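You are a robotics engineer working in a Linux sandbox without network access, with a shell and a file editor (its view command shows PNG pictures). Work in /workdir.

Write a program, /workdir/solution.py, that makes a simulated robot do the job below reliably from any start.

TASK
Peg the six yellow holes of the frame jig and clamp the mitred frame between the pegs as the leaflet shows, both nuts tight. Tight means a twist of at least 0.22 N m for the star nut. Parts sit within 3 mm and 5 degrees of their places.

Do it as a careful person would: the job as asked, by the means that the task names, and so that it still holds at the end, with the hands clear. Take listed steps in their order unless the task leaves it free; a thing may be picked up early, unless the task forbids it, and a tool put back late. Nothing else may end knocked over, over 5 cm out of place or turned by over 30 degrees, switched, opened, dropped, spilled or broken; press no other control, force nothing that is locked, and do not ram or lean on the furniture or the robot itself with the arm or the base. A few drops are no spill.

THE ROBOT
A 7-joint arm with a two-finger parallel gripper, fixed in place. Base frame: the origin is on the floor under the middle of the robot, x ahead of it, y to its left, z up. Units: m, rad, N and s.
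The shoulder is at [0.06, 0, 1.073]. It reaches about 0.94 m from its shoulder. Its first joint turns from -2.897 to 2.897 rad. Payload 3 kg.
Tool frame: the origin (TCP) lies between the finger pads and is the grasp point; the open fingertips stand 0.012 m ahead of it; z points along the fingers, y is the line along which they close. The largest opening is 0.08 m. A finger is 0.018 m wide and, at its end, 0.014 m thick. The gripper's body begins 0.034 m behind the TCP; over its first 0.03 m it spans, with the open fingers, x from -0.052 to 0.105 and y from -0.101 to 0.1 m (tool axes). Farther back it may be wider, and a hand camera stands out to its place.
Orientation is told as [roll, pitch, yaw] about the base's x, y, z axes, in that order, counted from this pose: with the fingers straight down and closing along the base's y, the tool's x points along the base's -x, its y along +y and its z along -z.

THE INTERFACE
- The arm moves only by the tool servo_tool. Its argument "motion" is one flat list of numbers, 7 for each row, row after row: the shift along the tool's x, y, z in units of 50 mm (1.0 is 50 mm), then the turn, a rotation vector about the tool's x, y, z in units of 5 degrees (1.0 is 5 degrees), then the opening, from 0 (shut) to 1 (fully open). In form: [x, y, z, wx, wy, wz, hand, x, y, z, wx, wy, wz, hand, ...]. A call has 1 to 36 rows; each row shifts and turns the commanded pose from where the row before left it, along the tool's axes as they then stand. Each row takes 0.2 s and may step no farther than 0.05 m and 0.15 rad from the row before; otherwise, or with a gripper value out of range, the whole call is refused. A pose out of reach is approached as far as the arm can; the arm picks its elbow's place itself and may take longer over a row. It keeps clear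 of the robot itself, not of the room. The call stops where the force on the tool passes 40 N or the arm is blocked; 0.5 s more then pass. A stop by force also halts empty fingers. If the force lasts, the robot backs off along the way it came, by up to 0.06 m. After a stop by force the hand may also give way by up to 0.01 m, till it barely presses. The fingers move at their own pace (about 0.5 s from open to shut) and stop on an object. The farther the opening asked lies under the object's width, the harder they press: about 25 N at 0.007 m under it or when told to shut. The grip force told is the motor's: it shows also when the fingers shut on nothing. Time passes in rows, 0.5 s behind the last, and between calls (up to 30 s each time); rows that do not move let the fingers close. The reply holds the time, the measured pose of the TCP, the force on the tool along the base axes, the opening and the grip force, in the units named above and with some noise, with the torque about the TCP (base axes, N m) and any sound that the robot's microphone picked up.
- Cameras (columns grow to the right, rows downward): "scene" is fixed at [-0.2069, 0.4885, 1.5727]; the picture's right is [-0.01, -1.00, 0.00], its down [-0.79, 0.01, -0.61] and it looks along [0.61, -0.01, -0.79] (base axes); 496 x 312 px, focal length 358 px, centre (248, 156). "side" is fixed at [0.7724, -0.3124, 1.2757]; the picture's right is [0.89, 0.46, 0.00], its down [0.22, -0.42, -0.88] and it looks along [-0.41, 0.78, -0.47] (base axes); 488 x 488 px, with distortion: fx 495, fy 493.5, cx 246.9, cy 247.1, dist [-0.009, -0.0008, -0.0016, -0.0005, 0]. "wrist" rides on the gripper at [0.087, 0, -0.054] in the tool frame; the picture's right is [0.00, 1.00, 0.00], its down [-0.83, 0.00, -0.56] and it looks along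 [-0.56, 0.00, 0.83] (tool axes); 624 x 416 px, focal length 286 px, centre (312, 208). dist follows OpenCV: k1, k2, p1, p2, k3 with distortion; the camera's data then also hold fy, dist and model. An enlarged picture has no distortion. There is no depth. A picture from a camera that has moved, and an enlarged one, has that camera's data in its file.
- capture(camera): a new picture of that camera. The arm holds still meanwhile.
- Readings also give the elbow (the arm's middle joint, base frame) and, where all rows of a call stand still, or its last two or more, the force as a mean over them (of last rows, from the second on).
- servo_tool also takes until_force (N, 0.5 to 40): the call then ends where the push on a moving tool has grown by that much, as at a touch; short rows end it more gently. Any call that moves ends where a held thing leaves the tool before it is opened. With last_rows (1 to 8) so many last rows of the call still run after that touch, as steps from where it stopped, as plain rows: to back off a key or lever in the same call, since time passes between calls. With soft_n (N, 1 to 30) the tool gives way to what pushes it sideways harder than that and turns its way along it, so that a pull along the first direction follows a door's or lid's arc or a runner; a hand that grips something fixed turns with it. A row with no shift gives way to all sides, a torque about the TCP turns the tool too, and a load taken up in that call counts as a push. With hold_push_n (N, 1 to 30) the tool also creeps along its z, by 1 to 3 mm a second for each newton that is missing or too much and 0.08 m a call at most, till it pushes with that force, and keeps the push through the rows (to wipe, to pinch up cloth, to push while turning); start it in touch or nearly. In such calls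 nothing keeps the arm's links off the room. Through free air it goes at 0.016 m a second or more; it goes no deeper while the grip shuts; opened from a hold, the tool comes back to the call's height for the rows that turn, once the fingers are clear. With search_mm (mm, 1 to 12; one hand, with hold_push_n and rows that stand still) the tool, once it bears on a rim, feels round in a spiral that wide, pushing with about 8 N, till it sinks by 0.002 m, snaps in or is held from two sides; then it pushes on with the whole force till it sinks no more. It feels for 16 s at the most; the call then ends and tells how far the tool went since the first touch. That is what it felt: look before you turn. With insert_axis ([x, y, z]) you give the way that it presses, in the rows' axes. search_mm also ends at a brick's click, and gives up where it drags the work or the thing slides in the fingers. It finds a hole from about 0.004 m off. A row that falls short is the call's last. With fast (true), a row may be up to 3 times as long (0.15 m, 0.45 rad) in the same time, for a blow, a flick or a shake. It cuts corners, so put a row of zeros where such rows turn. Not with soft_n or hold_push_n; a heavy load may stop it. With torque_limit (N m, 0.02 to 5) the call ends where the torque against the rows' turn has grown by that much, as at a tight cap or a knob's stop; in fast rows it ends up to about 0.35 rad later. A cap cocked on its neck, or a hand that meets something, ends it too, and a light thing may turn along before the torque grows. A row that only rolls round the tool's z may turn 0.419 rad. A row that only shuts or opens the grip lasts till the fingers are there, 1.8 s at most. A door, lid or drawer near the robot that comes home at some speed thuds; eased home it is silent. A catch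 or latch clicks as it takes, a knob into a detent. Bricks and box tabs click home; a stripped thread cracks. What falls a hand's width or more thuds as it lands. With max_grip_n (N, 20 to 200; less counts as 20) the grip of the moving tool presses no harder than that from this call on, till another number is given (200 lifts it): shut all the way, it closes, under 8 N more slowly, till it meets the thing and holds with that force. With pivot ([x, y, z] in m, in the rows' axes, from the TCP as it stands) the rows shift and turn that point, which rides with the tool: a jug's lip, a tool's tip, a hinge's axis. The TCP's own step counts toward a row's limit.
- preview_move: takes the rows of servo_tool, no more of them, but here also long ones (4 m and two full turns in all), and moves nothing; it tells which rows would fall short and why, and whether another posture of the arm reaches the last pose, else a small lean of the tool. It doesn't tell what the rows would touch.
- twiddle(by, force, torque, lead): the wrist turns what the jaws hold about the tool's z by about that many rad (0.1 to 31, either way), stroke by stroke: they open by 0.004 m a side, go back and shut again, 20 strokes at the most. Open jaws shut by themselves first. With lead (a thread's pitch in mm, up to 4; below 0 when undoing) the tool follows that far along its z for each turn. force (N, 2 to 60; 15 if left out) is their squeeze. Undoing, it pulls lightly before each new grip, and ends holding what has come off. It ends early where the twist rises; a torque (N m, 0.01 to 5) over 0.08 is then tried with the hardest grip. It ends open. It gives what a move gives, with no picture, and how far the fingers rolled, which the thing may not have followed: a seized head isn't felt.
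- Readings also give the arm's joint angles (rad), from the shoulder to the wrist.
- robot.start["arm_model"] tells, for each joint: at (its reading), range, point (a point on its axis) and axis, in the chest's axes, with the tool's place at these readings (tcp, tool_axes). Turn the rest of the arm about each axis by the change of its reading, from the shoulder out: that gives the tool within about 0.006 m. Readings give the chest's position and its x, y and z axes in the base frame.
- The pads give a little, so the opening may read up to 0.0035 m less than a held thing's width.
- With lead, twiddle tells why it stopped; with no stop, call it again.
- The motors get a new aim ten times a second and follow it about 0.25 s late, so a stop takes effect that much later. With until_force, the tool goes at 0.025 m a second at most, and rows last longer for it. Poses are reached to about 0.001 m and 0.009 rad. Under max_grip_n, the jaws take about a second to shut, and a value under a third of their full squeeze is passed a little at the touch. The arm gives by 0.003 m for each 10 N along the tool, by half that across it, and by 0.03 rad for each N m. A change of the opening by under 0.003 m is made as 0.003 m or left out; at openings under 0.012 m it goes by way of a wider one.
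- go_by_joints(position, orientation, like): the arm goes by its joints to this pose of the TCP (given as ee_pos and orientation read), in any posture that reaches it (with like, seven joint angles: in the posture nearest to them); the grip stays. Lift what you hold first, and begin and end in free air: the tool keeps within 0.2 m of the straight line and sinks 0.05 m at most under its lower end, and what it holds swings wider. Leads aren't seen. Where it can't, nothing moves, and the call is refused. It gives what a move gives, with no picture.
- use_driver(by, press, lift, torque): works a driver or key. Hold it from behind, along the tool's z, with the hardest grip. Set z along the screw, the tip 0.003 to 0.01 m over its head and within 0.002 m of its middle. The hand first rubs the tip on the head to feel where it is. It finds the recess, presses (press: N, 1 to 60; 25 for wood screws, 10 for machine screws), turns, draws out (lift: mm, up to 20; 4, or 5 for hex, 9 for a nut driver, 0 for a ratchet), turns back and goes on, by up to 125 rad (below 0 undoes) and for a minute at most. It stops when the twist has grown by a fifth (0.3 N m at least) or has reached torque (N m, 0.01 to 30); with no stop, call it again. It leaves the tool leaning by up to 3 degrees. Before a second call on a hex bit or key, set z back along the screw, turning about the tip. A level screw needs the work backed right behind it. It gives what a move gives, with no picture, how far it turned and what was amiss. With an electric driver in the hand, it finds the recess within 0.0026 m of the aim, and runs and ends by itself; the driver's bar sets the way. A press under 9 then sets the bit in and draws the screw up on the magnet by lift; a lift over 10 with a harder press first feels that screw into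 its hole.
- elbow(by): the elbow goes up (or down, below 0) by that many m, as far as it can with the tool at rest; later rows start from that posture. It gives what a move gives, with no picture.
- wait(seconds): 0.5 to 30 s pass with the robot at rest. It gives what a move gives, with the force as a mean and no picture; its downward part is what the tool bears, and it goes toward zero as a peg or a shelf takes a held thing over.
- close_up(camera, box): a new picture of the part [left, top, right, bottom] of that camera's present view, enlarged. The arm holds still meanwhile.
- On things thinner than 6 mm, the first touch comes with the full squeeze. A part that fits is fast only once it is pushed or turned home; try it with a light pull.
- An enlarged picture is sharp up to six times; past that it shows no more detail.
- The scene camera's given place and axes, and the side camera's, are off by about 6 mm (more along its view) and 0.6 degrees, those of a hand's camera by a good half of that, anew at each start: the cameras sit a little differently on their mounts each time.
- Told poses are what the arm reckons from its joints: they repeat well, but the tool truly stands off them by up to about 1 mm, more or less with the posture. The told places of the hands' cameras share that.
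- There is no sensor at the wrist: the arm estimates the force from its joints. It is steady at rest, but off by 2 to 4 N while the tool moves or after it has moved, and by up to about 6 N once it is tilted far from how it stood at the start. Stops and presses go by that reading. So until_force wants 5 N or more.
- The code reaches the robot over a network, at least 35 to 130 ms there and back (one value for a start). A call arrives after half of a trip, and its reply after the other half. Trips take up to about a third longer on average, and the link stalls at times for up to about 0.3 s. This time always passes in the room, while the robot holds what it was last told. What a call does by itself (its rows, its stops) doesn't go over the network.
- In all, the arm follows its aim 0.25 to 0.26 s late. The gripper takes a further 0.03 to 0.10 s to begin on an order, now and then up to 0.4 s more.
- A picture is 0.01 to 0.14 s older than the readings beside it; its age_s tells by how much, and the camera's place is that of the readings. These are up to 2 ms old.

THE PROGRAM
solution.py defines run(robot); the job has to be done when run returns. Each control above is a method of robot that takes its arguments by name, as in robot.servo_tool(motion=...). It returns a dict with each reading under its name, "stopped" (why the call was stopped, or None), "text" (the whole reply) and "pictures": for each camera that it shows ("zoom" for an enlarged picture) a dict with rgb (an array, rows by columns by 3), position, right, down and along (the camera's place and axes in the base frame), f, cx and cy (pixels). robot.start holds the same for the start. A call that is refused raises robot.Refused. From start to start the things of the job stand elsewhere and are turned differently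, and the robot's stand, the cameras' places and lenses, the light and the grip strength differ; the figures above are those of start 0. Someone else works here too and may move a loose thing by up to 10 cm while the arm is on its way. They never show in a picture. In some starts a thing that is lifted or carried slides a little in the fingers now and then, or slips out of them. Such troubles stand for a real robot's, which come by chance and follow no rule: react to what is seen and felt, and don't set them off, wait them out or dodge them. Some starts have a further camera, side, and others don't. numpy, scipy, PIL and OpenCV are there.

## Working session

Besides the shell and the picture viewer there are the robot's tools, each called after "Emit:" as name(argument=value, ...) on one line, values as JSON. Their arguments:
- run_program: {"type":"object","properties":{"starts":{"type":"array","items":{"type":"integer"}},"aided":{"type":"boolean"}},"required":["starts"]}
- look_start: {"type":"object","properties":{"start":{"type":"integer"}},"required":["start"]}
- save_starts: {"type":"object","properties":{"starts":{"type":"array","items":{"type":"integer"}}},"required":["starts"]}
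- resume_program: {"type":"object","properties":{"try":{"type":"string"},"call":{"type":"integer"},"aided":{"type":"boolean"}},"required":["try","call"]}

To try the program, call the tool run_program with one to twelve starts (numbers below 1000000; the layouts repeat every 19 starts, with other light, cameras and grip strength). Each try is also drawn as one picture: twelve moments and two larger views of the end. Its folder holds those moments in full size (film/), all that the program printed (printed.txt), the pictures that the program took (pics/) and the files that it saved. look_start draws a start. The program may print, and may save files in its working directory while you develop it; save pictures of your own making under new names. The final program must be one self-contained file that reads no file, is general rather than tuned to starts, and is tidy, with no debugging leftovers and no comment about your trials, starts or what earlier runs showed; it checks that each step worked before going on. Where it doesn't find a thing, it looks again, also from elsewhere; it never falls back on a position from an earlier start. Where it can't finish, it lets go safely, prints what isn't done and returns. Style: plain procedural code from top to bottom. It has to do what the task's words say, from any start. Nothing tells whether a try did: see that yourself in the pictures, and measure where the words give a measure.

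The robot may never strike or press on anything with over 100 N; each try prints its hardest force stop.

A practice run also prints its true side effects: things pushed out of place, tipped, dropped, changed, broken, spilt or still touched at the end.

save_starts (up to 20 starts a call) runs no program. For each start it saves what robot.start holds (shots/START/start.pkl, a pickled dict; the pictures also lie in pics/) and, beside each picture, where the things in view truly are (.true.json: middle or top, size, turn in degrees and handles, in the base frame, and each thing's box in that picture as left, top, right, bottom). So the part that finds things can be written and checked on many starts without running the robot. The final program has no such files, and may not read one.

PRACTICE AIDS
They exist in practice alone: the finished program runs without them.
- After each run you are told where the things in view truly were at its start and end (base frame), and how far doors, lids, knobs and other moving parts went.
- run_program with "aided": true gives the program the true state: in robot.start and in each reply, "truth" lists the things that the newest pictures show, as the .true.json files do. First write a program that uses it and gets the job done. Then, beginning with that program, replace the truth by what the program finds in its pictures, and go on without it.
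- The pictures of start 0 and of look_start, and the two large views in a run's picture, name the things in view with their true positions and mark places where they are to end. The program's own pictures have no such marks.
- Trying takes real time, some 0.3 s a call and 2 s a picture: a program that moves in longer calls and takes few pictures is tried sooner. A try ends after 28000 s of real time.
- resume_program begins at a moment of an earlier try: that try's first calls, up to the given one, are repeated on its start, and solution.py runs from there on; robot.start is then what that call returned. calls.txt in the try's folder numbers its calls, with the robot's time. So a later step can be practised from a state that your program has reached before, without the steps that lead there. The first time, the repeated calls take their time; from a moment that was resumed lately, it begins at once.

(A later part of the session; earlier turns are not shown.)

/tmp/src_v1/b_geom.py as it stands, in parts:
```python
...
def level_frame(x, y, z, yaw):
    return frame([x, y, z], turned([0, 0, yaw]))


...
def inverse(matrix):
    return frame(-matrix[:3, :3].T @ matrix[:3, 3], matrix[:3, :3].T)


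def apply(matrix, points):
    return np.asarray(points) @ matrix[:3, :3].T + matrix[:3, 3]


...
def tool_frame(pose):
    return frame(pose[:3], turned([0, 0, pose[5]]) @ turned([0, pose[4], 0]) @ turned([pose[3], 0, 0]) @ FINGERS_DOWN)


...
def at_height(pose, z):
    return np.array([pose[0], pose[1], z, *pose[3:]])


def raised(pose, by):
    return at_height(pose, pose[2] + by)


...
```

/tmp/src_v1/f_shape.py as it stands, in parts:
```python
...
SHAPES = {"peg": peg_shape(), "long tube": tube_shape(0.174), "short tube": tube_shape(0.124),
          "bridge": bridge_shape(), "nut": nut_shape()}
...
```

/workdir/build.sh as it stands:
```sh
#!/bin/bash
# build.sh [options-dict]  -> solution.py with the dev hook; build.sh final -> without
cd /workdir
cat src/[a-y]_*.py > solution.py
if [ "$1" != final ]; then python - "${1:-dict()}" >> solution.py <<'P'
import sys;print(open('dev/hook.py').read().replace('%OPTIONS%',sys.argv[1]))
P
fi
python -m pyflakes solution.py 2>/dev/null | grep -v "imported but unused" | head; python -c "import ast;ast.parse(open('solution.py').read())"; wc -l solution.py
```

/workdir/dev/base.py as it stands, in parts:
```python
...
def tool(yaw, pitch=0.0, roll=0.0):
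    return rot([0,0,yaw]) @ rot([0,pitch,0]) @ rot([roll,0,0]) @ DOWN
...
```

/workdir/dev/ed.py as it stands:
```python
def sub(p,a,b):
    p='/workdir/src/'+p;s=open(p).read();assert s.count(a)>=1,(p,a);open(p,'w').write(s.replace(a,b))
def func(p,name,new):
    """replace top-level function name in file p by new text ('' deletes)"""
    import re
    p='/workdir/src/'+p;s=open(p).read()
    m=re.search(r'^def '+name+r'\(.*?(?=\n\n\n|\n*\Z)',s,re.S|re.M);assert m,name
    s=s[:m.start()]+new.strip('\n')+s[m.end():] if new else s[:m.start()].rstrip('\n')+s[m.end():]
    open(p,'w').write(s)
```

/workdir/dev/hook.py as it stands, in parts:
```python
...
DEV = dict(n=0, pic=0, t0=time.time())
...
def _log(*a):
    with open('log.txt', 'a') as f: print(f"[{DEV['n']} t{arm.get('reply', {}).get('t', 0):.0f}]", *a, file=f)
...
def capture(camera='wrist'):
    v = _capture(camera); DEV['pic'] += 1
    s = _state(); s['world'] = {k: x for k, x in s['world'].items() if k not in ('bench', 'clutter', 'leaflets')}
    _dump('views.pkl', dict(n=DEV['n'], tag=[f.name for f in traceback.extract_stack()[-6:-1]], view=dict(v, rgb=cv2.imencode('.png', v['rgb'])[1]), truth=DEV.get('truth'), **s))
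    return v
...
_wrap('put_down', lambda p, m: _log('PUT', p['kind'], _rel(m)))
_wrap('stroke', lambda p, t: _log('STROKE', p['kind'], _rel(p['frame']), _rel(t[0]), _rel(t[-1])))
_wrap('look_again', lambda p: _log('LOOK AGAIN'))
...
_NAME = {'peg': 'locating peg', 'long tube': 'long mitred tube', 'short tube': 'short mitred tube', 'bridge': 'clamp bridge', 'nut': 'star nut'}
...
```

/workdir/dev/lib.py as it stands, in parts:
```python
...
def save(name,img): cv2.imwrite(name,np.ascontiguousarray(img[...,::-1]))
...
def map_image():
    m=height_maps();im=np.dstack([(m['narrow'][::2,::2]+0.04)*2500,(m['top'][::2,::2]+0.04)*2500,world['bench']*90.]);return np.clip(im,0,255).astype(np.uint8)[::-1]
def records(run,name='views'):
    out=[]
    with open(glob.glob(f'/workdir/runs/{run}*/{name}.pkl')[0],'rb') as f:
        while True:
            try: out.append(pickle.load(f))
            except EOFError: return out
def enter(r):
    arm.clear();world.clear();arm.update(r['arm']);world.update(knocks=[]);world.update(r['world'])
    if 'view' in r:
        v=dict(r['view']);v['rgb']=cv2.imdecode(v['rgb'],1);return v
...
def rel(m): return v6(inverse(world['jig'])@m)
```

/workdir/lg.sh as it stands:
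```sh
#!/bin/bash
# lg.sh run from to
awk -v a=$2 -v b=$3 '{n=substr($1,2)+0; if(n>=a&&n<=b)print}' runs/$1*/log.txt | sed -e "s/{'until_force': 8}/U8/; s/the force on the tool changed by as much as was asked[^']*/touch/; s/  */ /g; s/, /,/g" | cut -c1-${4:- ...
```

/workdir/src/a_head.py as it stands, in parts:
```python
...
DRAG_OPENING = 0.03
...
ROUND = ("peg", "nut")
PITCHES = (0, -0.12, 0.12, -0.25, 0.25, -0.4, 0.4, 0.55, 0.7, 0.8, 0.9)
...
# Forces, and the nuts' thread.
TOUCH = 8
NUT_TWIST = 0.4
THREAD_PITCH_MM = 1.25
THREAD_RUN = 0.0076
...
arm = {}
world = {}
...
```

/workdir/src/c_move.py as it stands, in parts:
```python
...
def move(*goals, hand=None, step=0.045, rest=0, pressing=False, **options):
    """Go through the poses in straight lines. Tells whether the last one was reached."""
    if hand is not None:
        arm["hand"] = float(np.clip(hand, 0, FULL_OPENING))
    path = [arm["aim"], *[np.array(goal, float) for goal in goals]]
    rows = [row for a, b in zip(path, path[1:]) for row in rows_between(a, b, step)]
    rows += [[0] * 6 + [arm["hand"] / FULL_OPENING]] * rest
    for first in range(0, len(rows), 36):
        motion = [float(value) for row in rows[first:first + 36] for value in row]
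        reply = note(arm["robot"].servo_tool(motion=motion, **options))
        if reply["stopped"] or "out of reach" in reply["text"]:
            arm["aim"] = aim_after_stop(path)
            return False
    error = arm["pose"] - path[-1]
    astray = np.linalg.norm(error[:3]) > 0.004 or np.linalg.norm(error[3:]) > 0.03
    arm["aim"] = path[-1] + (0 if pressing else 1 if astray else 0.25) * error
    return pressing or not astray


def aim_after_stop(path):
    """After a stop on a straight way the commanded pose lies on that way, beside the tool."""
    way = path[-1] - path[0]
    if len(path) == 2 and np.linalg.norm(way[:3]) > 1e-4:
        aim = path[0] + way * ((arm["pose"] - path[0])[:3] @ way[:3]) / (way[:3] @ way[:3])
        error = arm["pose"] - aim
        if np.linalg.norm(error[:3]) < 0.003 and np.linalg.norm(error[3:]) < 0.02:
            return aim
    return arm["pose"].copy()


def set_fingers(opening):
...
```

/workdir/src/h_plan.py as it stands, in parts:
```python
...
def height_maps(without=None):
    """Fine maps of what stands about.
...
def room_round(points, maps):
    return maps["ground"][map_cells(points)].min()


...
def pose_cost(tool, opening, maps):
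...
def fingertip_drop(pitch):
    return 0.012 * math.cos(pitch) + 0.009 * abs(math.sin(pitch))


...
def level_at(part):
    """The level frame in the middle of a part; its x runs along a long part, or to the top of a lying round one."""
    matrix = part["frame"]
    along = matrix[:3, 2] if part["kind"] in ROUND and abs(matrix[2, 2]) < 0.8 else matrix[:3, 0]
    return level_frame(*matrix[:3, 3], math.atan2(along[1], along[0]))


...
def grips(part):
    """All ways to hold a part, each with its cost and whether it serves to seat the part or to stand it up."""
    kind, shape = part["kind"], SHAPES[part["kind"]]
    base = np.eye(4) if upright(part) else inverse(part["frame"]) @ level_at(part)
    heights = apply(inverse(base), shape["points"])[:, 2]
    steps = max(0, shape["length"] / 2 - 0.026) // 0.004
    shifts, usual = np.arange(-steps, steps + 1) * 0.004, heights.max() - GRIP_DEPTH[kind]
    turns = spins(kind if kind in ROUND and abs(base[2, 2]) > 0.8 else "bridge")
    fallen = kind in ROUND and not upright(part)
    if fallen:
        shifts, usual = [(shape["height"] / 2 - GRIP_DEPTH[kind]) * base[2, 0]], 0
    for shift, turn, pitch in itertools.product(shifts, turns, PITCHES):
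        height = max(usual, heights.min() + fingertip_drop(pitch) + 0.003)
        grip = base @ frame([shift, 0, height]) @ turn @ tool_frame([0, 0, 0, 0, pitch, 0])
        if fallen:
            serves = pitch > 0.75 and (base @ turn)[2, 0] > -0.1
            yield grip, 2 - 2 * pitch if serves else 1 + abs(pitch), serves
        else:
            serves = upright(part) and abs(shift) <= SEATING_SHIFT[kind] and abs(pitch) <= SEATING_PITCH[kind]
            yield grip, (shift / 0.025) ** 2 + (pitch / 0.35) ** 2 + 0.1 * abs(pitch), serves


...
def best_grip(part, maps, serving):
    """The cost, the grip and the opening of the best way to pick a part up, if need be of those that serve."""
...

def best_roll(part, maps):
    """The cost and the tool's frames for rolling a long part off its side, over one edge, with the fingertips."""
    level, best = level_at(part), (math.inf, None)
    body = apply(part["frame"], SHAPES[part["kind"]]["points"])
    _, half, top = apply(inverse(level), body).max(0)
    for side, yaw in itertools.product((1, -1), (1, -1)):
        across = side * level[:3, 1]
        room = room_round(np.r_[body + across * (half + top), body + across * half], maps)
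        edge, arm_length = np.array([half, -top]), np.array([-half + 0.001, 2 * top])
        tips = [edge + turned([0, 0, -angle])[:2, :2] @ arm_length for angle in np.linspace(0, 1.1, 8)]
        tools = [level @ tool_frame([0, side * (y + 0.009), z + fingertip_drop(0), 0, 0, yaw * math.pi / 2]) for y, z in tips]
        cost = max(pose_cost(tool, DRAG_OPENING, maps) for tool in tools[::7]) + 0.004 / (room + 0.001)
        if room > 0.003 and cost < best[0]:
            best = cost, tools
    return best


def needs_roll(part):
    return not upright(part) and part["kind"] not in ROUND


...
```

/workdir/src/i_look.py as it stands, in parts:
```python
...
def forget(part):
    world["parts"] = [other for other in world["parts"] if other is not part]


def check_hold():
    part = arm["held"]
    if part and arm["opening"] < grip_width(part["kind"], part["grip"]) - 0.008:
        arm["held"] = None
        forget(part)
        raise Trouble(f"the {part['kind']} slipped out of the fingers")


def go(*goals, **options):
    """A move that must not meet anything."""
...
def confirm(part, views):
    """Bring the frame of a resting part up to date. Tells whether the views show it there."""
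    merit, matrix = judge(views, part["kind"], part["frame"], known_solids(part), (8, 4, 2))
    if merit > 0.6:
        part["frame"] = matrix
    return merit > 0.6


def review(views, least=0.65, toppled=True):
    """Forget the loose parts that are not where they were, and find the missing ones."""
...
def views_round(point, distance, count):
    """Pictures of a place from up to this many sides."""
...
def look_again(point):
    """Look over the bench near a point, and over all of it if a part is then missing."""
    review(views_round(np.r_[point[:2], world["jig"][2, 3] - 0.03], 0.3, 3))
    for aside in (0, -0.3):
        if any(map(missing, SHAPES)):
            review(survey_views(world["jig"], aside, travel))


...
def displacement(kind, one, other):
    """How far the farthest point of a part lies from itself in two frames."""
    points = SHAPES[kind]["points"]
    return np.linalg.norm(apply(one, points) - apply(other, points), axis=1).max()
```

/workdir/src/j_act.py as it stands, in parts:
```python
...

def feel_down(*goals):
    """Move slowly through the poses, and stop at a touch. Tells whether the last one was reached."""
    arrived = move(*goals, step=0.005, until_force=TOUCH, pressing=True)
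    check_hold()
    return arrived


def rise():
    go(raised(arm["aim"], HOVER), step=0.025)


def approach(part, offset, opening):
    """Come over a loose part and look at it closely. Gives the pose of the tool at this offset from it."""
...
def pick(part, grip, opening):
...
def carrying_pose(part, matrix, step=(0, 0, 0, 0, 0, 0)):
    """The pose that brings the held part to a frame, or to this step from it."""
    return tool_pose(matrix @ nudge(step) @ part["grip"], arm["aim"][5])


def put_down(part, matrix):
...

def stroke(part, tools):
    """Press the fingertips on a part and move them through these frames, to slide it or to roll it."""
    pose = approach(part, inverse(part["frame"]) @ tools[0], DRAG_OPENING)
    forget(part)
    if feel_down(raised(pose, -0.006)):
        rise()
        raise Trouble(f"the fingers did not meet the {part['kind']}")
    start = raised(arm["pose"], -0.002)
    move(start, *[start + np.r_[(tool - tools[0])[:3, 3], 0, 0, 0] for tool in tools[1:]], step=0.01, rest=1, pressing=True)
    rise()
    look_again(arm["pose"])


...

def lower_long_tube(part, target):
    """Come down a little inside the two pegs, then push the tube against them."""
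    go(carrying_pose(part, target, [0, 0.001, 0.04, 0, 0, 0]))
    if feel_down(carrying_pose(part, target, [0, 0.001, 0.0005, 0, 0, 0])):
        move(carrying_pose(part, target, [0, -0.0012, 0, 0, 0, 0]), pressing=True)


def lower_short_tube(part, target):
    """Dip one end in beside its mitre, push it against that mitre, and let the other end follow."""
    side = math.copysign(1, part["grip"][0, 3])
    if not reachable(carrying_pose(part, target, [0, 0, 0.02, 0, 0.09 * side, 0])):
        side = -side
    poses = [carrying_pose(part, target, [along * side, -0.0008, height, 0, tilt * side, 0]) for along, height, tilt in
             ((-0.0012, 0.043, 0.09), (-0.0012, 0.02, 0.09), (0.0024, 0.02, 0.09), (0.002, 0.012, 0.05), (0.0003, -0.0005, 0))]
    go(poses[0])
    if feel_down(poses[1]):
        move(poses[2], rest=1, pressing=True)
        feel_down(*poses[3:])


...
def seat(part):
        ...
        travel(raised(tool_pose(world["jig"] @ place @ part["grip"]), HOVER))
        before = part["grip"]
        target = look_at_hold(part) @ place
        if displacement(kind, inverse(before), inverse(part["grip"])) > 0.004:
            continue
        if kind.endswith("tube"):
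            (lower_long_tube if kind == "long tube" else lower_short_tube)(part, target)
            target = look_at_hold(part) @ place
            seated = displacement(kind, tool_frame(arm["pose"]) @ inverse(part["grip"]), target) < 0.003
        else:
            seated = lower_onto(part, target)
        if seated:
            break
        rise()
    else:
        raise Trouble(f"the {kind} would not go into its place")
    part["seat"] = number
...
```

```bash
cd /workdir && python - <<'E'
exec(open('dev/ed.py').read())
func('h_plan.py','best_roll','''
def best_roll(part, maps):
    """The cost and the tool's frames for flicking a long part over one of its edges with the fingertips."""
    level, best = level_at(part), (math.inf, None)
    body = apply(part["frame"], SHAPES[part["kind"]]["points"])
    _, half, top = apply(inverse(level), body).max(0)
    for side, yaw in itertools.product((1, -1), (1, -1)):
        across = side * level[:3, 1]
        room = room_round(np.r_[body + across * (half + top), body + across * half], maps)
        tools = [level @ tool_frame([0, side * (half - 0.0005 + way), top + fingertip_drop(0) + lift, 0, 0, yaw * math.pi / 2])
                 for way, lift in ((0, 0), (0.005, 0.001), (0.03, 0))]
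        cost = max(pose_cost(tool, DRAG_OPENING, maps) for tool in tools) + 0.004 / (room + 0.001)
        if room > 0.003 and cost < best[0]:
            best = cost, tools
    return best
''')
func('j_act.py','feel_down','''
def feel_down(*goals):
    """Move slowly through the poses, the last bit slower still, and stop at a touch. Tells whether there was none."""
    before, last = [arm["aim"], *goals][-2:]
    way = np.linalg.norm((last - before)[:3])
    creep = [last + (before - last) * left / way for left in (0.006, 0.004, 0.002) if left < way]
    arrived = move(*goals[:-1], *creep, last, step=0.005, until_force=TOUCH, pressing=True)
    check_hold()
    return arrived
''')
func('c_move.py','aim_after_stop','''
def aim_after_stop(path):
    """After a stop the commanded pose lies on the way, beside the tool."""
    for start, goal in zip(path, path[1:]):
        way = goal - start
        share = (arm["pose"] - start)[:3] @ way[:3] / (way[:3] @ way[:3] + 1e-12)
        error = arm["pose"] - start - share * way
        if -0.1 < share < 1.1 and np.linalg.norm(error[:3]) < 0.003 and np.linalg.norm(error[3:]) < 0.02:
            return start + share * way
    return arm["pose"].copy()
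''')
func('j_act.py','stroke','''
def stroke(part, tools, **manner):
    """Press the fingertips on a part and move them through these frames, to slide it or to roll it."""
    pose = approach(part, inverse(part["frame"]) @ tools[0], DRAG_OPENING)
    forget(part)
    if feel_down(raised(pose, 0.003)):
        move(rest=8, hold_push_n=PRESS, pressing=True)
        if arm["pose"][2] > pose[2] - 0.004:
            move(*[arm["aim"] + np.r_[(tool - tools[0])[:3, 3], 0, 0, 0] for tool in tools[1:]], pressing=True, **manner)
    arm["aim"] = arm["pose"].copy()
    rise()
    look_again(arm["pose"])
''')
sub('j_act.py','''        stroke(part, tools)
        return True''','''        stroke(part, tools, step=0.005, hold_push_n=PRESS)
        return True''')
sub('a_head.py','TOUCH = 8\n','TOUCH = 8\nPRESS = 9\n')
func('j_act.py','lower_long_tube','''
def lower_long_tube(part, target):
    """Come down a little inside the two pegs, then push the tube against them."""
    go(carrying_pose(part, target, [0, 0.001, 0.04, 0, 0, 0]))
    feel_down(carrying_pose(part, target, [0, 0.001, 0, 0, 0, 0]))
    beside = at_height(carrying_pose(part, target, [0, -0.0012, 0, 0, 0, 0]), arm["aim"][2] + 0.0005)
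    move(beside, step=0.0008, until_force=TOUCH, pressing=True)
''')
sub('j_act.py','''        move(poses[2], rest=1, pressing=True)''','''        move(poses[2], step=0.001, rest=1, pressing=True)''')
sub('j_act.py','''            seated = displacement(kind, tool_frame(arm["pose"]) @ inverse(part["grip"]), target) < 0.003''','''            off = inverse(target) @ tool_frame(arm["pose"]) @ inverse(part["grip"])
            seated = np.linalg.norm(off[:2, 3]) < 0.003 and off[2, 3] < 0.007''')
sub('h_plan.py','''    for shift, turn, pitch in itertools.product(shifts, turns, PITCHES):
        height = max(usual, heights.min() + fingertip_drop(pitch) + 0.003)
''','''    for shift, turn, pitch, shallow in itertools.product(shifts, turns, PITCHES, (0,) if kind in ROUND else (0, 1)):
        height = max(heights.max() + 0.002 if shallow else usual, heights.min() + fingertip_drop(pitch) + 0.003)
''')
sub('h_plan.py','yield grip, (shift / 0.025) ** 2 + (pitch / 0.35) ** 2 + 0.1 * abs(pitch), serves','yield grip, (shift / 0.025) ** 2 + (pitch / 0.35) ** 2 + 0.1 * abs(pitch) + 0.9 * shallow, serves')
s=open('dev/hook.py').read()
s=s.replace("lambda p, t: _log('STROKE'","lambda p, t, **k: _log('STROKE'")
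open('dev/hook.py','w').write(s)
E
cat > dev/do_roll.py <<'E'
for kind in ('short tube','short tube','short tube','short tube','bridge','bridge','long tube','long tube'):
    _p=min((p for p in world['parts'] if p['kind']==kind),key=lambda p:min(20,best_roll(p,height_maps(p))[0])-5*needs_roll(p))
    _c,_t=best_roll(_p,height_maps(_p));_log('ROLL',_c)
    if _t: stroke(_p,_t)
raise SystemExit
E
./build.sh "dict(resume=('011_start1',96),do=open('/workdir/dev/do_roll.py').read())"
```

```text
1650 solution.py
```

Emit:
resume_program(try="011_start1", call=96, aided=true)

```text
start 1: the program ran to its end; ended at 305 s after 104 calls; force stops 3, the hardest at 40 N; side effects: none; picture: runs/015_start1/film.png
truly, at the start (base frame, m): locating peg middle [0.262, 0.382, 0.772], turned -45.0 degrees; locating peg middle [0.296, 0.416, 0.772], turned -45.0 degrees; locating peg middle [0.33, 0.45, 0.772], turned -45.0 degrees; locating peg middle [0.363, 0.484, 0.772], turned -45.0 degrees; locating peg middle [0.397, 0.518, 0.772], turned -45.0 degrees; locating peg middle [0.431, 0.552, 0.772], turned -45.0 degrees; long mitred tube middle [0.363, 0.566, 0.75], turned 46.0 degrees; long mitred tube middle [0.307, 0.606, 0.75], turned -151.0 degrees; short mitred tube middle [0.231, 0.445, 0.75], turned 52.0 degrees; short mitred tube middle [0.168, 0.475, 0.75], turned -127.0 degrees; clamp bridge middle [0.628, 0.485, 0.748], turned -170.0 degrees; clamp bridge middle [0.452, 0.155, 0.748], turned 30.0 degrees; star nut middle [0.564, 0.177, 0.751], turned -161.0 degrees; star nut middle [0.747, 0.25, 0.751], turned -10.0 degrees
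truly, at the end (base frame, m): locating peg middle [0.552, 0.255, 0.788], turned -45.0 degrees; locating peg middle [0.587, 0.361, 0.788], turned -45.0 degrees; locating peg middle [0.41, 0.325, 0.788], turned -45.0 degrees; locating peg middle [0.516, 0.431, 0.788], turned -45.0 degrees; locating peg middle [0.446, 0.431, 0.788], turned -45.0 degrees; locating peg middle [0.481, 0.255, 0.788], turned -45.0 degrees; long mitred tube middle [0.363, 0.566, 0.75], turned 46.0 degrees; long mitred tube middle [0.322, 0.58, 0.75], turned -151.0 degrees; short mitred tube middle [0.231, 0.446, 0.75], turned 52.0 degrees; short mitred tube middle [0.168, 0.475, 0.75], turned -127.0 degrees; clamp bridge middle [0.628, 0.485, 0.748], turned -170.0 degrees; clamp bridge middle [0.438, 0.145, 0.748], turned 28.0 degrees; star nut middle [0.564, 0.177, 0.751], turned -161.0 degrees; star nut middle [0.747, 0.25, 0.751], turned -10.0 degrees; grill rod middle [0.159, 0.548, 0.76], turned 45.0 degrees; grill rod middle [0.131, 0.576, 0.76], turned 45.0 degrees
truly, parts that move: left fixture clamp lever turns from 0 (shut) to 98 (open) degrees: 98 at the start, 98 to 98 on the way, 98 at the end; left fixture clamp plunger slides from -1 (shut) to 14 (open) mm: 12.1 at the start, 12.1 to 12.1 on the way, 12.1 at the end
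```

```bash
cd /workdir && grep "STROKE\|FOUND\|ROLL\|TROUB\|Error" runs/015*/log.txt | cut -c1-130; ./lg.sh 015 99 104 130
```

```text
[96 t128] ROLL 0.14814814925193787
[96 t128] STROKE short tube (-262.1 -117.1 -30.6 0 0 97.1) (-271.5 -118.2 -8.6 179.7 11.2 0) (-301.3 -121.9 -8.6 179.7 11.2 0)
[109 t146] FOUND short tube (-260.7 -116.6 -30.6 0 0 97) 1.0 true [ 0.2 -0.9  0.6] tilt 0
[109 t146] ROLL 0.1389487236738205
[109 t146] STROKE short tube (-260.7 -116.6 -30.6 0 0 97) (-270.1 -117.8 -8.6 179.7 11 0) (-299.9 -121.4 -8.6 179.7 11 0)
[122 t170] FOUND short tube (-261.7 -116.9 -30.5 0 0 97.1) 1.0 true [ 0.2 -1.4  0.5] tilt 0
[122 t170] ROLL 0.1449763923883438
[122 t170] STROKE short tube (-261.7 -116.9 -30.5 0 0 97.1) (-271.1 -118.1 -8.5 179.7 11.2 0) (-300.9 -121.8 -8.5 179.7 11.2 0)
[135 t194] FOUND short tube (-263.7 -116.2 -30.7 0 0 97.3) 1.0 true [ 0.1 -1.3  0.7] tilt 0
[135 t194] ROLL 0.1539379507303238
[135 t194] STROKE short tube (-263.7 -116.2 -30.7 0 0 97.3) (-273.2 -117.5 -8.7 179.6 11.5 0) (-302.9 -121.3 -8.7 179.6 11.5 0)
[148 t218] FOUND short tube (-262.3 -116 -30.6 0 0 96.5) 1.0 true [-0.1 -1.5  0.6] tilt 0
[148 t218] ROLL 0.2666666805744171
[148 t218] STROKE bridge (100.3 -165.4 -32.6 0 0 165.1) (97.6 -175.5 -12.6 109.8 -142.7 0) (89.9 -204.5 -12.6 109.8 -142.7 0)
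[161 t240] FOUND bridge (96.6 -184 -32.3 0 0 163.1) 1.0 true [ 0.6 -1.4  0.3] tilt 0
[161 t240] ROLL 0.17391303181648254
[161 t240] STROKE bridge (96.6 -184 -32.3 0 0 163.1) (99.6 -173.9 -12.3 107.2 -144.6 0) (108.3 -145.2 -12.3 107.2 -144.6 0)
[174 t259] FOUND bridge (97.1 -182.8 -32.7 0 0 163.1) 1.0 true [ 0.4 -0.8  0.7] tilt 0
[174 t259] ROLL 0.3636363446712494
[174 t259] STROKE long tube (-321.8 50.9 -30.2 0 0 -105.8) (-312.7 48.3 -8.2 178.3 -24.8 0) (-283.8 40.1 -8.2 178.3 -24.8 0)
[187 t282] FOUND long tube (-293.5 42.5 -30.4 0 0 -106.1) 1.0 true [-0.3 -0.5  0.4] tilt 0
[187 t282] ROLL 0.3636363446712494
[187 t282] STROKE long tube (-293.5 42.5 -30.4 0 0 -106.1) (-302.6 45.2 -8.4 178.2 -25.2 0) (-331.4 53.5 -8.4 178.2 -25.2 0)
[200 t305] FOUND long tube (-292.8 42.9 -30.6 0 0 -106.2) 1.0 true [-0.1 -1.3  0.6] tilt 0
[99 t130] servo 1 [0.222,0.4517,0.8106] [0.006,-0.002,2.484] F [-1.0,-0.1,0.7] T [0.12,-0.07,0.04] o 0.0308 
[100 t131] servo 10 U8 [0.2214,0.4524,0.7741] [0.006,-0.002,2.484] F [-0.6,1.3,0.9] T [-0.03,0.05,0.06] o 0.0308 
[101 t134] servo 8 {'hold_push_n': 9} [0.2227,0.4526,0.7722] [0.0,0.002,2.482] F [0.3,0.4,8.2] T [-0.12,-0.02,-0.02] o 0.0309 
[102 t136] servo 2 [0.1989,0.4698,0.7686] [0.001,0.002,2.48] F [-0.3,-0.1,1.0] T [-0.03,0.0,-0.06] o 0.0308 
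[103 t137] servo 3 [0.1987,0.4707,0.819] [0.001,0.0,2.482] F [1.0,2.4,2.0] T [-0.25,0.17,0.06] o 0.0308 
[103 t138] LOOK AGAIN
[104 t138] servo 11 [0.1955,0.4614,0.9622] [0.004,0.347,1.288] F [0.9,2.5,1.8] T [-0.13,0.18,-0.06] o 0.0799 
```

```bash
cd /workdir && cat > dev/do_roll.py <<'E'
def _try(kind,x,mode,c0,side,path):
    p=min((p for p in world['parts'] if p['kind']==kind),key=lambda p:abs((inverse(world['jig'])@p['frame'])[0,3]-x))
    L=level_at(p);body=apply(p['frame'],SHAPES[kind]['points']);_,half,top=apply(inverse(L),body).max(0);F=p['frame']
    way=side*L[:3,1];op=0.06 if mode=='pad' else 0.03
    y=-half+(0.03 if mode=='pad' else -0.009)
    T=min((L@tool_frame([0,side*(y-0.003),-top+c0+0.012,0,0,yaw+(0 if mode=='pad' else math.pi/2)]) for yaw in (0,math.pi)),key=lambda t:pose_cost(t,op,height_maps(p)))
    pose=approach(p,inverse(F)@T,op);F=p['frame'];feel_down(pose)
    def tr(tag):
        capture();T=min((t for t in DEV['truth'] if t['name']==_NAME[kind]),key=lambda t:np.linalg.norm(t['centre']-F[:3,3]))
        _log('STEP',tag,'tcp',round((arm['pose']-pose)[:3]@way*1000,1),round((arm['pose']-pose)[2]*1000,1),'part',round((T['centre']-F[:3,3])@way*1000,1),round((T['centre']-F[:3,3])[2]*1000,1),T['tilt'],arm['reply']['stopped'] or '')
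    _log('STEP ---',kind,mode,c0,round(F[2,2]))
    for a,b in path:
        move(pose+np.r_[a/1000*way,0,0,0]+[0,0,b/1000,0,0,0],step=0.003,pressing=True);tr('')
    rise();forget(p);review(views_round(F[:3,3],0.25,2))
P=[(6,0),(12,4),(18,8),(28,11),(40,14),(50,16)]
_try('short tube',-0.26,'pad',0.011,1,P[:5]) if 0 else None
_try('long tube',-0.32,'pad',0.011,1,P[:5])
_try('long tube',-0.30,'side',0.011,-1,P[:5])
raise SystemExit
E
./build.sh "dict(resume=('011_start1',96),do=open('/workdir/dev/do_roll.py').read())"; cat > dev/v6.py <<'E'
exec(open('dev/lib.py').read())
s=[s for s in records(sys.argv[1],'states') if s['n']==int(sys.argv[2])][0];enter(s)
print([(p['kind'][:5],rel(p['frame'])[[0,1,5]].tolist()) for p in world['parts'] if p['seat'] is None]);save('v.png',cv2.resize(map_image(),None,fx=1.6,fy=1.6))
E
python dev/v6.py 011_start1 96
```

```text
1650 solution.py
[('bridg', [-8.3, 192.5, 144.7]), ('bridg', [100.3, -165.4, 165.1]), ('short', [-326.5, -140.5, -82.3]), ('long ', [-321.4, 50.5, -106.0]), ('short', [-262.1, -117.1, 97.1]), ('long ', [-254.1, 62.6, 91.4]), ('nut', [241.8, 111.0, 7.8]), ('nut', [164.2, -71.2, 35.8])]
```

View /workdir/v.png

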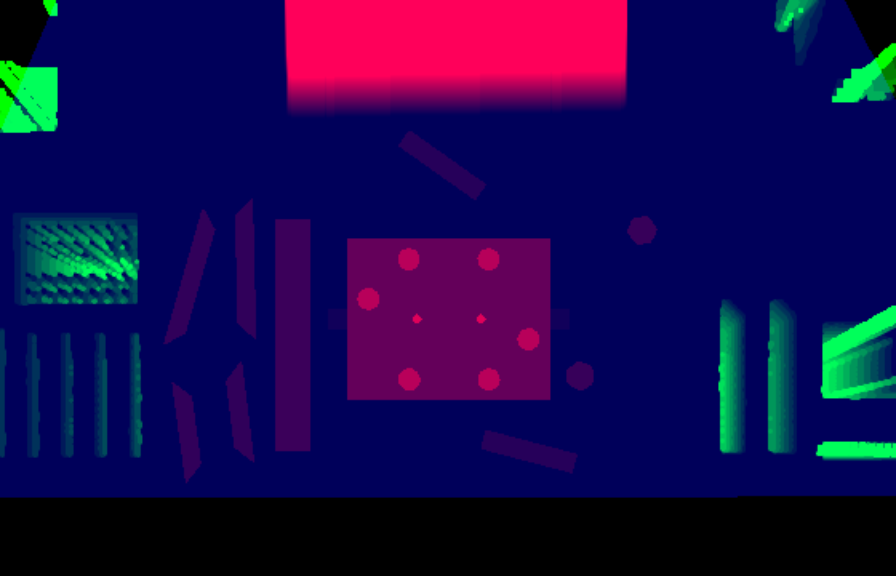

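```bash
cd /workdir && python - <<'E'
s=open('dev/do_roll.py').read()
s=s[:s.index("_try('short tube',-0.26")]+'''
_p=[p for p in world['parts'] if p['kind']=='short tube'][0]
pick(_p,*best_grip(_p,height_maps(_p),True)[1:]);put_down(_p,world['jig']@level_frame(0.235,-0.02,-0.03,math.pi/2+0.0))
def _side(kind,x,sign):
    p=min((p for p in world['parts'] if p['kind']==kind),key=lambda p:abs((inverse(world['jig'])@p['frame'])[0,3]-x))
    return sign*np.sign(level_at(p)[:3,1]@world['jig'][:3,0])
for mode,c0,sign in (('pad',0.011,1),('side',0.011,-1),('pad',0.014,1),('side',0.014,-1)):
    _try('short tube',0.25,mode,c0,_side('short tube',0.25,sign),P[:5])
raise SystemExit
'''
open('dev/do_roll.py','w').write(s)
E
./build.sh "dict(resume=('011_start1',96),do=open('/workdir/dev/do_roll.py').read())"
```

```text
1650 solution.py
```

Emit:
resume_program(try="011_start1", call=96, aided=true)

```text
start 1: the program ran to its end; ended at 236 s after 88 calls; force stops 0; side effects: none; picture: runs/016_start1/film.png
truly, at the start (base frame, m): locating peg middle [0.262, 0.382, 0.772], turned -45.0 degrees; locating peg middle [0.296, 0.416, 0.772], turned -45.0 degrees; locating peg middle [0.33, 0.45, 0.772], turned -45.0 degrees; locating peg middle [0.363, 0.484, 0.772], turned -45.0 degrees; locating peg middle [0.397, 0.518, 0.772], turned -45.0 degrees; locating peg middle [0.431, 0.552, 0.772], turned -45.0 degrees; long mitred tube middle [0.363, 0.566, 0.75], turned 46.0 degrees; long mitred tube middle [0.307, 0.606, 0.75], turned -151.0 degrees; short mitred tube middle [0.231, 0.445, 0.75], turned 52.0 degrees; short mitred tube middle [0.168, 0.475, 0.75], turned -127.0 degrees; clamp bridge middle [0.628, 0.485, 0.748], turned -170.0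 degrees; clamp bridge middle [0.452, 0.155, 0.748], turned 30.0 degrees; star nut middle [0.564, 0.177, 0.751], turned -161.0 degrees; star nut middle [0.747, 0.25, 0.751], turned -10.0 degrees
truly, at the end (base frame, m): locating peg middle [0.552, 0.255, 0.788], turned -45.0 degrees; locating peg middle [0.587, 0.361, 0.788], turned -45.0 degrees; locating peg middle [0.41, 0.325, 0.788], turned -45.0 degrees; locating peg middle [0.516, 0.431, 0.788], turned -45.0 degrees; locating peg middle [0.446, 0.431, 0.788], turned -45.0 degrees; locating peg middle [0.481, 0.255, 0.788], turned -45.0 degrees; long mitred tube middle [0.363, 0.566, 0.75], turned 46.0 degrees; long mitred tube middle [0.307, 0.606, 0.75], turned -151.0 degrees; short mitred tube middle [0.231, 0.445, 0.75], turned 52.0 degrees; short mitred tube middle [0.647, 0.168, 0.75], turned 43.0 degrees; clamp bridge middle [0.628, 0.485, 0.748], turned -170.0 degrees; clamp bridge middle [0.452, 0.155, 0.748], turned 30.0 degrees; star nut middle [0.564, 0.177, 0.751], turned -161.0 degrees; star nut middle [0.747, 0.25, 0.751], turned -10.0 degrees; pointed upright middle [0.695, 0.044, 0.752], turned -45.0 degrees; pointed upright middle [0.737, 0.002, 0.752], turned -45.0 degrees
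```

```bash
cd /workdir && grep "STEP\|FOUND\|TROUB\|Error" runs/016*/log.txt | cut -c1-130
```

```text
[112 t159] STEP --- short tube pad 0.011 1
[114 t160] STEP  tcp 6.1 -0.8 part 2.3 0.2 0 
[116 t161] STEP  tcp 12.2 3.1 part 9.4 0.2 0 
[118 t163] STEP  tcp 17.8 6.7 part 15.0 0.2 0 
[120 t164] STEP  tcp 28.1 9.6 part 20.7 0.2 0 
[122 t166] STEP  tcp 39.5 12.9 part 20.7 0.2 0 
[127 t171] FOUND short tube (253.9 -19.2 -30.4 0 0 89.5) 1.0 true [-0.1 -1.4  0.4] tilt 0
[131 t181] STEP --- short tube side 0.011 1
[133 t182] STEP  tcp 5.8 0.1 part 3.0 0.8 0 
[135 t183] STEP  tcp 12.3 3.5 part 10.1 0.8 0 
[137 t184] STEP  tcp 18.1 8.0 part 15.7 0.8 0 
[139 t186] STEP  tcp 28.3 10.2 part 21.4 0.8 0 
[141 t188] STEP  tcp 40.6 13.3 part 21.4 0.8 0 
[146 t194] FOUND short tube (232 -19.2 -30.4 0 0 88.6) 1.0 true [ 0.4 -0.9  0.4] tilt 0
[150 t201] STEP --- short tube pad 0.014 1
[152 t202] STEP  tcp 5.8 -0.7 part 2.9 0.6 0 
[154 t203] STEP  tcp 12.2 3.3 part 9.3 0.6 0 
[156 t205] STEP  tcp 18.4 7.5 part 12.1 0.6 0 
[158 t206] STEP  tcp 27.7 9.8 part 12.1 0.6 0 
[160 t208] STEP  tcp 39.8 12.6 part 12.1 0.6 0 
[165 t213] FOUND short tube (243.4 -19.3 -30.4 0 0 88) 1.0 true [ 0.3 -0.7  0.4] tilt 0
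[169 t223] STEP --- short tube side 0.014 1
[171 t224] STEP  tcp 6.4 -0.9 part 4.1 0.7 0 
[173 t225] STEP  tcp 12.0 3.3 part 9.1 0.7 0 
[175 t226] STEP  tcp 18.5 6.8 part 14.7 0.7 0 
[177 t228] STEP  tcp 27.7 10.7 part 14.7 0.7 0 
[179 t230] STEP  tcp 40.2 13.8 part 14.7 0.7 0 
[184 t236] FOUND short tube (228.8 -18.1 -30.3 0 0 87.9) 1.0 true [-0.2 -0.9  0.3] tilt 0
```

```bash
cd /workdir && cat > dev/do_roll.py <<'E'
def _try(off,sign,path,pitch=0):
    kind='short tube'
    p=min((p for p in world['parts'] if p['kind']==kind),key=lambda p:abs((inverse(world['jig'])@p['frame'])[0,3]-0.25))
    L=level_at(p);side=sign*np.sign(L[:3,1]@world['jig'][:3,0]);way=side*L[:3,1]
    T=L@tool_frame([0,side*off,0.01+fingertip_drop(pitch),0,pitch,-side*math.pi/2])
    pose=approach(p,inverse(p['frame'])@T,0.03);feel_down(raised(pose,0.002));move(rest=1,pressing=True)
    feel_down(raised(arm['aim'],-0.004));move(rest=2,pressing=True)
    confirm(p,[capture()]);F=p['frame'];start=arm['aim'].copy();z0=arm['pose'][2]
    C=min((t for t in DEV['truth'] if t['name']==_NAME[kind]),key=lambda t:np.linalg.norm(t['centre']-F[:3,3]))['centre'];out=[]
    _log('STEP --- asked',off,'seen',round((arm['pose'][:3]-F[:3,3])@way*1000,1),'preload',round((z0-start[2])*1000,1),arm['reply']['contact_force'][2],'z',round((z0-pose[2])*1000,1))
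    for a,b in path:
        move(start+np.r_[a/1000*way,0,0,0]+[0,0,b/1000,0,0,0],step=0.002,pressing=True,rest=1)
        capture();T=min((t for t in DEV['truth'] if t['name']==_NAME[kind]),key=lambda t:np.linalg.norm(t['centre']-F[:3,3]))
        out.append(f"({(arm['pose']-start)[:3]@way*1000:.1f},{(arm['pose'][2]-z0)*1000:.1f})p{(np.array(T['centre'])-C)@way*1000:.0f} t{T['tilt']} F{arm['reply']['contact_force'][2]:.0f}"+('!' if arm['reply']['stopped'] else ''))
    _log('STEP',' | '.join(out))
    arm['aim']=arm['pose'].copy();rise();forget(p);review(views_round(F[:3,3],0.25,2))
P=[(4,0.5),(8,0.5),(12,0),(14,-1),(15,-2.5),(16,-4)]
for off,sign in ((0.010,1),(0.0115,-1),(0.013,1),(0.0085,-1)):
    _try(off,sign,P)
raise SystemExit
E
python - <<'E'
import pickle
exec(open('dev/lib.py').read())
R=[r for r in records('016') if r['n']==112][0];S=records('016','states')[0]
for k in ('bench','clutter','leaflets'): R['world'][k]=S['world'][k]
R['arm']['aim']=R['arm']['pose'].copy()
pickle.dump(dict(n=110,arm=R['arm'],world=R['world']),open('runs/016_start1/states.pkl','ab'))
E
./lg.sh 016 107 112 100; ./build.sh "dict(resume=('016_start1',110),do=open('/workdir/dev/do_roll.py').read())"
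```

```text
[107 t147] servo 1 [0.6629,0.1768,0.7572] [-0.001,-0.137,-2.356] F [1.0,1.2,1.9] T [-0.08,0.21,0.04]
[108 t149] servo 3 [0.6634,0.1761,0.8073] [-0.001,-0.135,-2.356] F [-0.2,0.7,0.5] T [-0.05,-0.01,0.0
[109 t150] servo 26 [0.6624,0.1512,0.8123] [0.0,-0.002,0.784] F [0.0,0.2,1.7] T [-0.03,-0.03,-0.04] 
[110 t156] CONFIRM short tube True (0.9 0.9 -0.2 0 0 -0.5) 0.92 [0.97 1. ]
[111 t156] servo 1 [0.6623,0.1522,0.8026] [0.0,-0.002,0.775] F [-0.7,0.7,1.6] T [-0.02,-0.03,-0.04] 
[112 t156] servo 10 U8 [0.6619,0.1528,0.7622] [0.0,-0.002,0.775] F [0.6,0.5,2.4] T [-0.05,0.17,0.12]
[112 t159] STEP --- short tube pad 0.011 1
1650 solution.pyTraceback (most recent call last):
  File "<stdin>", line 3, in <module>
IndexError: list index out of range
```

```bash
cd /workdir && python - <<'E'
import pickle
exec(open('dev/lib.py').read())
R=[r for r in records('016') if r['n']==110][0];S=records('016','states')[0]
for k in ('bench','clutter','leaflets'): R['world'][k]=S['world'][k]
pickle.dump(dict(n=110,arm=R['arm'],world=R['world']),open('runs/016_start1/states.pkl','ab'))
E
sed -n '14p;15p' runs/016_start1/calls.txt; wc -l runs/016_start1/calls.txt
```

```text
14 15.1 s capture
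15 20.2 s servo_tool
184 runs/016_start1/calls.txt
```

Emit:
resume_program(try="016_start1", call=110, aided=true)

```text
start 1: the program ran to its end; ended at 263 s after 102 calls; force stops 0; side effects: none; picture: runs/017_start1/film.png
truly, at the start (base frame, m): locating peg middle [0.262, 0.382, 0.772], turned -45.0 degrees; locating peg middle [0.296, 0.416, 0.772], turned -45.0 degrees; locating peg middle [0.33, 0.45, 0.772], turned -45.0 degrees; locating peg middle [0.363, 0.484, 0.772], turned -45.0 degrees; locating peg middle [0.397, 0.518, 0.772], turned -45.0 degrees; locating peg middle [0.431, 0.552, 0.772], turned -45.0 degrees; long mitred tube middle [0.363, 0.566, 0.75], turned 46.0 degrees; long mitred tube middle [0.307, 0.606, 0.75], turned -151.0 degrees; short mitred tube middle [0.231, 0.445, 0.75], turned 52.0 degrees; short mitred tube middle [0.168, 0.475, 0.75], turned -127.0 degrees; clamp bridge middle [0.628, 0.485, 0.748], turned -170.0 degrees; clamp bridge middle [0.452, 0.155, 0.748], turned 30.0 degrees; star nut middle [0.564, 0.177, 0.751], turned -161.0 degrees; star nut middle [0.747, 0.25, 0.751], turned -10.0 degrees
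truly, at the end (base frame, m): locating peg middle [0.552, 0.255, 0.788], turned -45.0 degrees; locating peg middle [0.587, 0.361, 0.788], turned -45.0 degrees; locating peg middle [0.41, 0.325, 0.788], turned -45.0 degrees; locating peg middle [0.516, 0.431, 0.788], turned -45.0 degrees; locating peg middle [0.446, 0.431, 0.788], turned -45.0 degrees; locating peg middle [0.481, 0.255, 0.788], turned -45.0 degrees; long mitred tube middle [0.363, 0.566, 0.75], turned 46.0 degrees; long mitred tube middle [0.307, 0.606, 0.75], turned -151.0 degrees; short mitred tube middle [0.231, 0.445, 0.75], turned 52.0 degrees; short mitred tube middle [0.652, 0.162, 0.75], turned 46.0 degrees; clamp bridge middle [0.628, 0.485, 0.748], turned -170.0 degrees; clamp bridge middle [0.452, 0.155, 0.748], turned 30.0 degrees; star nut middle [0.564, 0.177, 0.751], turned -161.0 degrees; star nut middle [0.747, 0.25, 0.751], turned -10.0 degrees; pointed upright middle [0.695, 0.044, 0.752], turned -45.0 degrees; pointed upright middle [0.737, 0.002, 0.752], turned -45.0 degrees
```

```bash
cd /workdir && grep "STEP\|FOUND\|TROUB\|Error" runs/017*/log.txt | cut -c1-230
```

```text
[118 t165] STEP --- asked 0.01 seen 9.9 preload 2.4 7.1 z 0.4
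[130 t173] STEP (3.1,-0.2)p3 t0 F6 | (7.5,-0.2)p8 t0 F6 | (11.6,-0.1)p11 t0 F6 | (13.3,-0.2)p13 t0 F9 | (14.0,-0.4)p14 t0 F12 | (14.7,-0.3)p14 t1 F14
[136 t181] FOUND short tube (248.8 -19 -30.5 0 0 90) 1.0 true [ 0.3 -1.1  0.5] tilt 0
[144 t195] STEP --- asked 0.0115 seen 11.5 preload -1.0 3.0 z 1.0
[156 t202] STEP (4.1,0.1)p0 t0 F2 | (7.5,0.0)p0 t0 F2 | (11.5,0.0)p0 t0 F2 | (14.3,-1.3)p0 t0 F2 | (15.1,-2.3)p0 t0 F2 | (15.5,-4.8)p0 t0 F1
[161 t208] FOUND short tube (248.7 -18.7 -30.5 0 0 90.1) 1.0 true [ 0.1 -1.4  0.5] tilt 0
[169 t220] STEP --- asked 0.013 seen 12.8 preload -1.5 1.3 z 0.5
[181 t228] STEP (3.4,0.2)p0 t0 F1 | (7.4,0.4)p0 t0 F2 | (11.6,-0.6)p0 t0 F2 | (13.2,-1.3)p0 t0 F1 | (14.2,-2.6)p0 t0 F2 | (15.3,-3.4)p0 t0 F2
[186 t236] FOUND short tube (248.8 -18.9 -30.5 0 0 90.1) 1.0 true [ 0.3 -1.2  0.5] tilt 0
[194 t249] STEP --- asked 0.0085 seen 8.3 preload 3.1 8.6 z 1.1
[206 t256] STEP (2.5,-0.2)p3 t0 F8 | (6.1,-0.4)p6 t0 F8 | (10.4,-0.1)p10 t0 F10 | (12.1,0.3)p11 t4 F12 | (12.8,0.4)p12 t5 F15 | (12.3,0.1)p12 t3 F18
[212 t263] FOUND short tube (236.4 -18.4 -30.3 0 0 90.5) 1.0 true [-0.3 -1.3  0.3] tilt 0
```

```bash
cd /workdir && python - <<'E'
s=open('dev/do_roll.py').read()
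s=s.replace("feel_down(raised(pose,0.002));move(rest=1,pressing=True)\n    feel_down(raised(arm['aim'],-0.004));move(rest=2,pressing=True)","feel_down(raised(pose,0.003));move(rest=8,pressing=True,hold_push_n=6)")
s=s.replace("    for a,b in path:","    for a,b,push in path:").replace("step=0.002,pressing=True,rest=1)","step=0.002,pressing=True,rest=1,**(dict(hold_push_n=6) if push else {}))")
s=s.replace("P=[(4,0.5),(8,0.5),(12,0),(14,-1),(15,-2.5),(16,-4)]","P=[(4,0,1),(8,0,1),(11,0,1),(13,0,0),(14,-1.5,0),(15,-3,0)]").replace("((0.010,1),(0.0115,-1),(0.013,1),(0.0085,-1))","((0.011,1),(0.012,-1),(0.013,1),(0.014,-1))")
open('dev/do_roll.py','w').write(s)
E
./build.sh "dict(resume=('016_start1',110),do=open('/workdir/dev/do_roll.py').read())"
```

```text
1650 solution.py
```

Emit:
resume_program(try="016_start1", call=110, aided=true)

```text
start 1: the program ran to its end; ended at 260 s after 92 calls; force stops 0; side effects: none; picture: runs/018_start1/film.png
truly, at the start (base frame, m): locating peg middle [0.262, 0.382, 0.772], turned -45.0 degrees; locating peg middle [0.296, 0.416, 0.772], turned -45.0 degrees; locating peg middle [0.33, 0.45, 0.772], turned -45.0 degrees; locating peg middle [0.363, 0.484, 0.772], turned -45.0 degrees; locating peg middle [0.397, 0.518, 0.772], turned -45.0 degrees; locating peg middle [0.431, 0.552, 0.772], turned -45.0 degrees; long mitred tube middle [0.363, 0.566, 0.75], turned 46.0 degrees; long mitred tube middle [0.307, 0.606, 0.75], turned -151.0 degrees; short mitred tube middle [0.231, 0.445, 0.75], turned 52.0 degrees; short mitred tube middle [0.168, 0.475, 0.75], turned -127.0 degrees; clamp bridge middle [0.628, 0.485, 0.748], turned -170.0 degrees; clamp bridge middle [0.452, 0.155, 0.748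], turned 30.0 degrees; star nut middle [0.564, 0.177, 0.751], turned -161.0 degrees; star nut middle [0.747, 0.25, 0.751], turned -10.0 degrees
truly, at the end (base frame, m): locating peg middle [0.552, 0.255, 0.788], turned -45.0 degrees; locating peg middle [0.587, 0.361, 0.788], turned -45.0 degrees; locating peg middle [0.41, 0.325, 0.788], turned -45.0 degrees; locating peg middle [0.516, 0.431, 0.788], turned -45.0 degrees; locating peg middle [0.446, 0.431, 0.788], turned -45.0 degrees; locating peg middle [0.481, 0.255, 0.788], turned -45.0 degrees; long mitred tube middle [0.363, 0.566, 0.75], turned 46.0 degrees; long mitred tube middle [0.307, 0.606, 0.75], turned -151.0 degrees; short mitred tube middle [0.231, 0.445, 0.75], turned 52.0 degrees; short mitred tube middle [0.656, 0.157, 0.75], turned 46.0 degrees; clamp bridge middle [0.628, 0.485, 0.748], turned -170.0 degrees; clamp bridge middle [0.452, 0.155, 0.748], turned 30.0 degrees; star nut middle [0.564, 0.177, 0.751], turned -161.0 degrees; star nut middle [0.747, 0.25, 0.751], turned -10.0 degrees; pointed upright middle [0.695, 0.044, 0.752], turned -45.0 degrees; pointed upright middle [0.737, 0.002, 0.752], turned -45.0 degrees
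truly, parts that move: left fixture clamp lever turns from 0 (shut) to 98 (open) degrees: 98 at the start, 98 to 98 on the way, 98 at the end
```

```bash
cd /workdir && grep "STEP\|FOUND\|TROUB\|Error" runs/018*/log.txt | cut -c1-230
```

```text
[116 t165] STEP --- asked 0.011 seen 10.9 preload -2.5 6.1 z 0.5
[128 t172] STEP (3.8,-0.2)p0 t2 F6 | (8.3,-0.2)p2 t15 F7 | (11.8,-0.7)p4 t25 F6 | (13.2,-1.0)p5 t28 F4 | (14.6,-1.5)p6 t35 F5 | (14.6,-5.3)p4 t47 F2
[133 t179] FOUND short tube (248.8 -19.6 -30.3 69.1 69.6 69.6) -0.0 true [ 0.7 -0.7  0.3] tilt 90
[139 t193] STEP --- asked 0.012 seen 12.2 preload -2.2 5.0 z 0.8
[151 t200] STEP (3.3,0.0)p2 t82 F5 | (7.6,-2.0)p1 t90 F3 | (10.1,-5.7)p1 t90 F2 | (12.7,-5.4)p1 t90 F2 | (13.7,-6.5)p1 t90 F3 | (14.6,-8.0)p1 t90 F3
[156 t206] FOUND short tube (248.5 -19.7 -30.2 69 69.7 69.7) -0.0 true [ 0.  -0.8  0.2] tilt 90
[162 t218] STEP --- asked 0.013 seen 13.3 preload -2.5 4.3 z 0.5
[174 t226] STEP (4.3,0.7)p2 t101 F6 | (7.8,0.7)p4 t111 F6 | (11.6,-0.1)p7 t121 F5 | (13.6,-0.6)p8 t127 F4 | (14.0,-4.4)p-8 t90 F0 | (15.5,-5.5)p-8 t90 F1
[179 t233] FOUND short tube (239.8 -19.9 -30.3 68.9 69.9 69.9) 0.0 true [ 0.3 -0.9  0.3] tilt 90
[185 t246] STEP --- asked 0.014 seen 14.1 preload -2.2 5.7 z 0.8
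[197 t254] STEP (4.0,-0.4)p1 t79 F5 | (8.5,-1.3)p5 t65 F6 | (11.3,-4.2)p-3 t90 F2 | (13.2,-3.6)p-3 t90 F2 | (14.1,-5.2)p-3 t90 F3 | (14.7,-6.6)p-3 t90 F2
[202 t260] FOUND short tube (242.7 -20.1 -30.3 68.9 69.9 69.9) -0.0 true [ 0.4 -0.6  0.3] tilt 90
```

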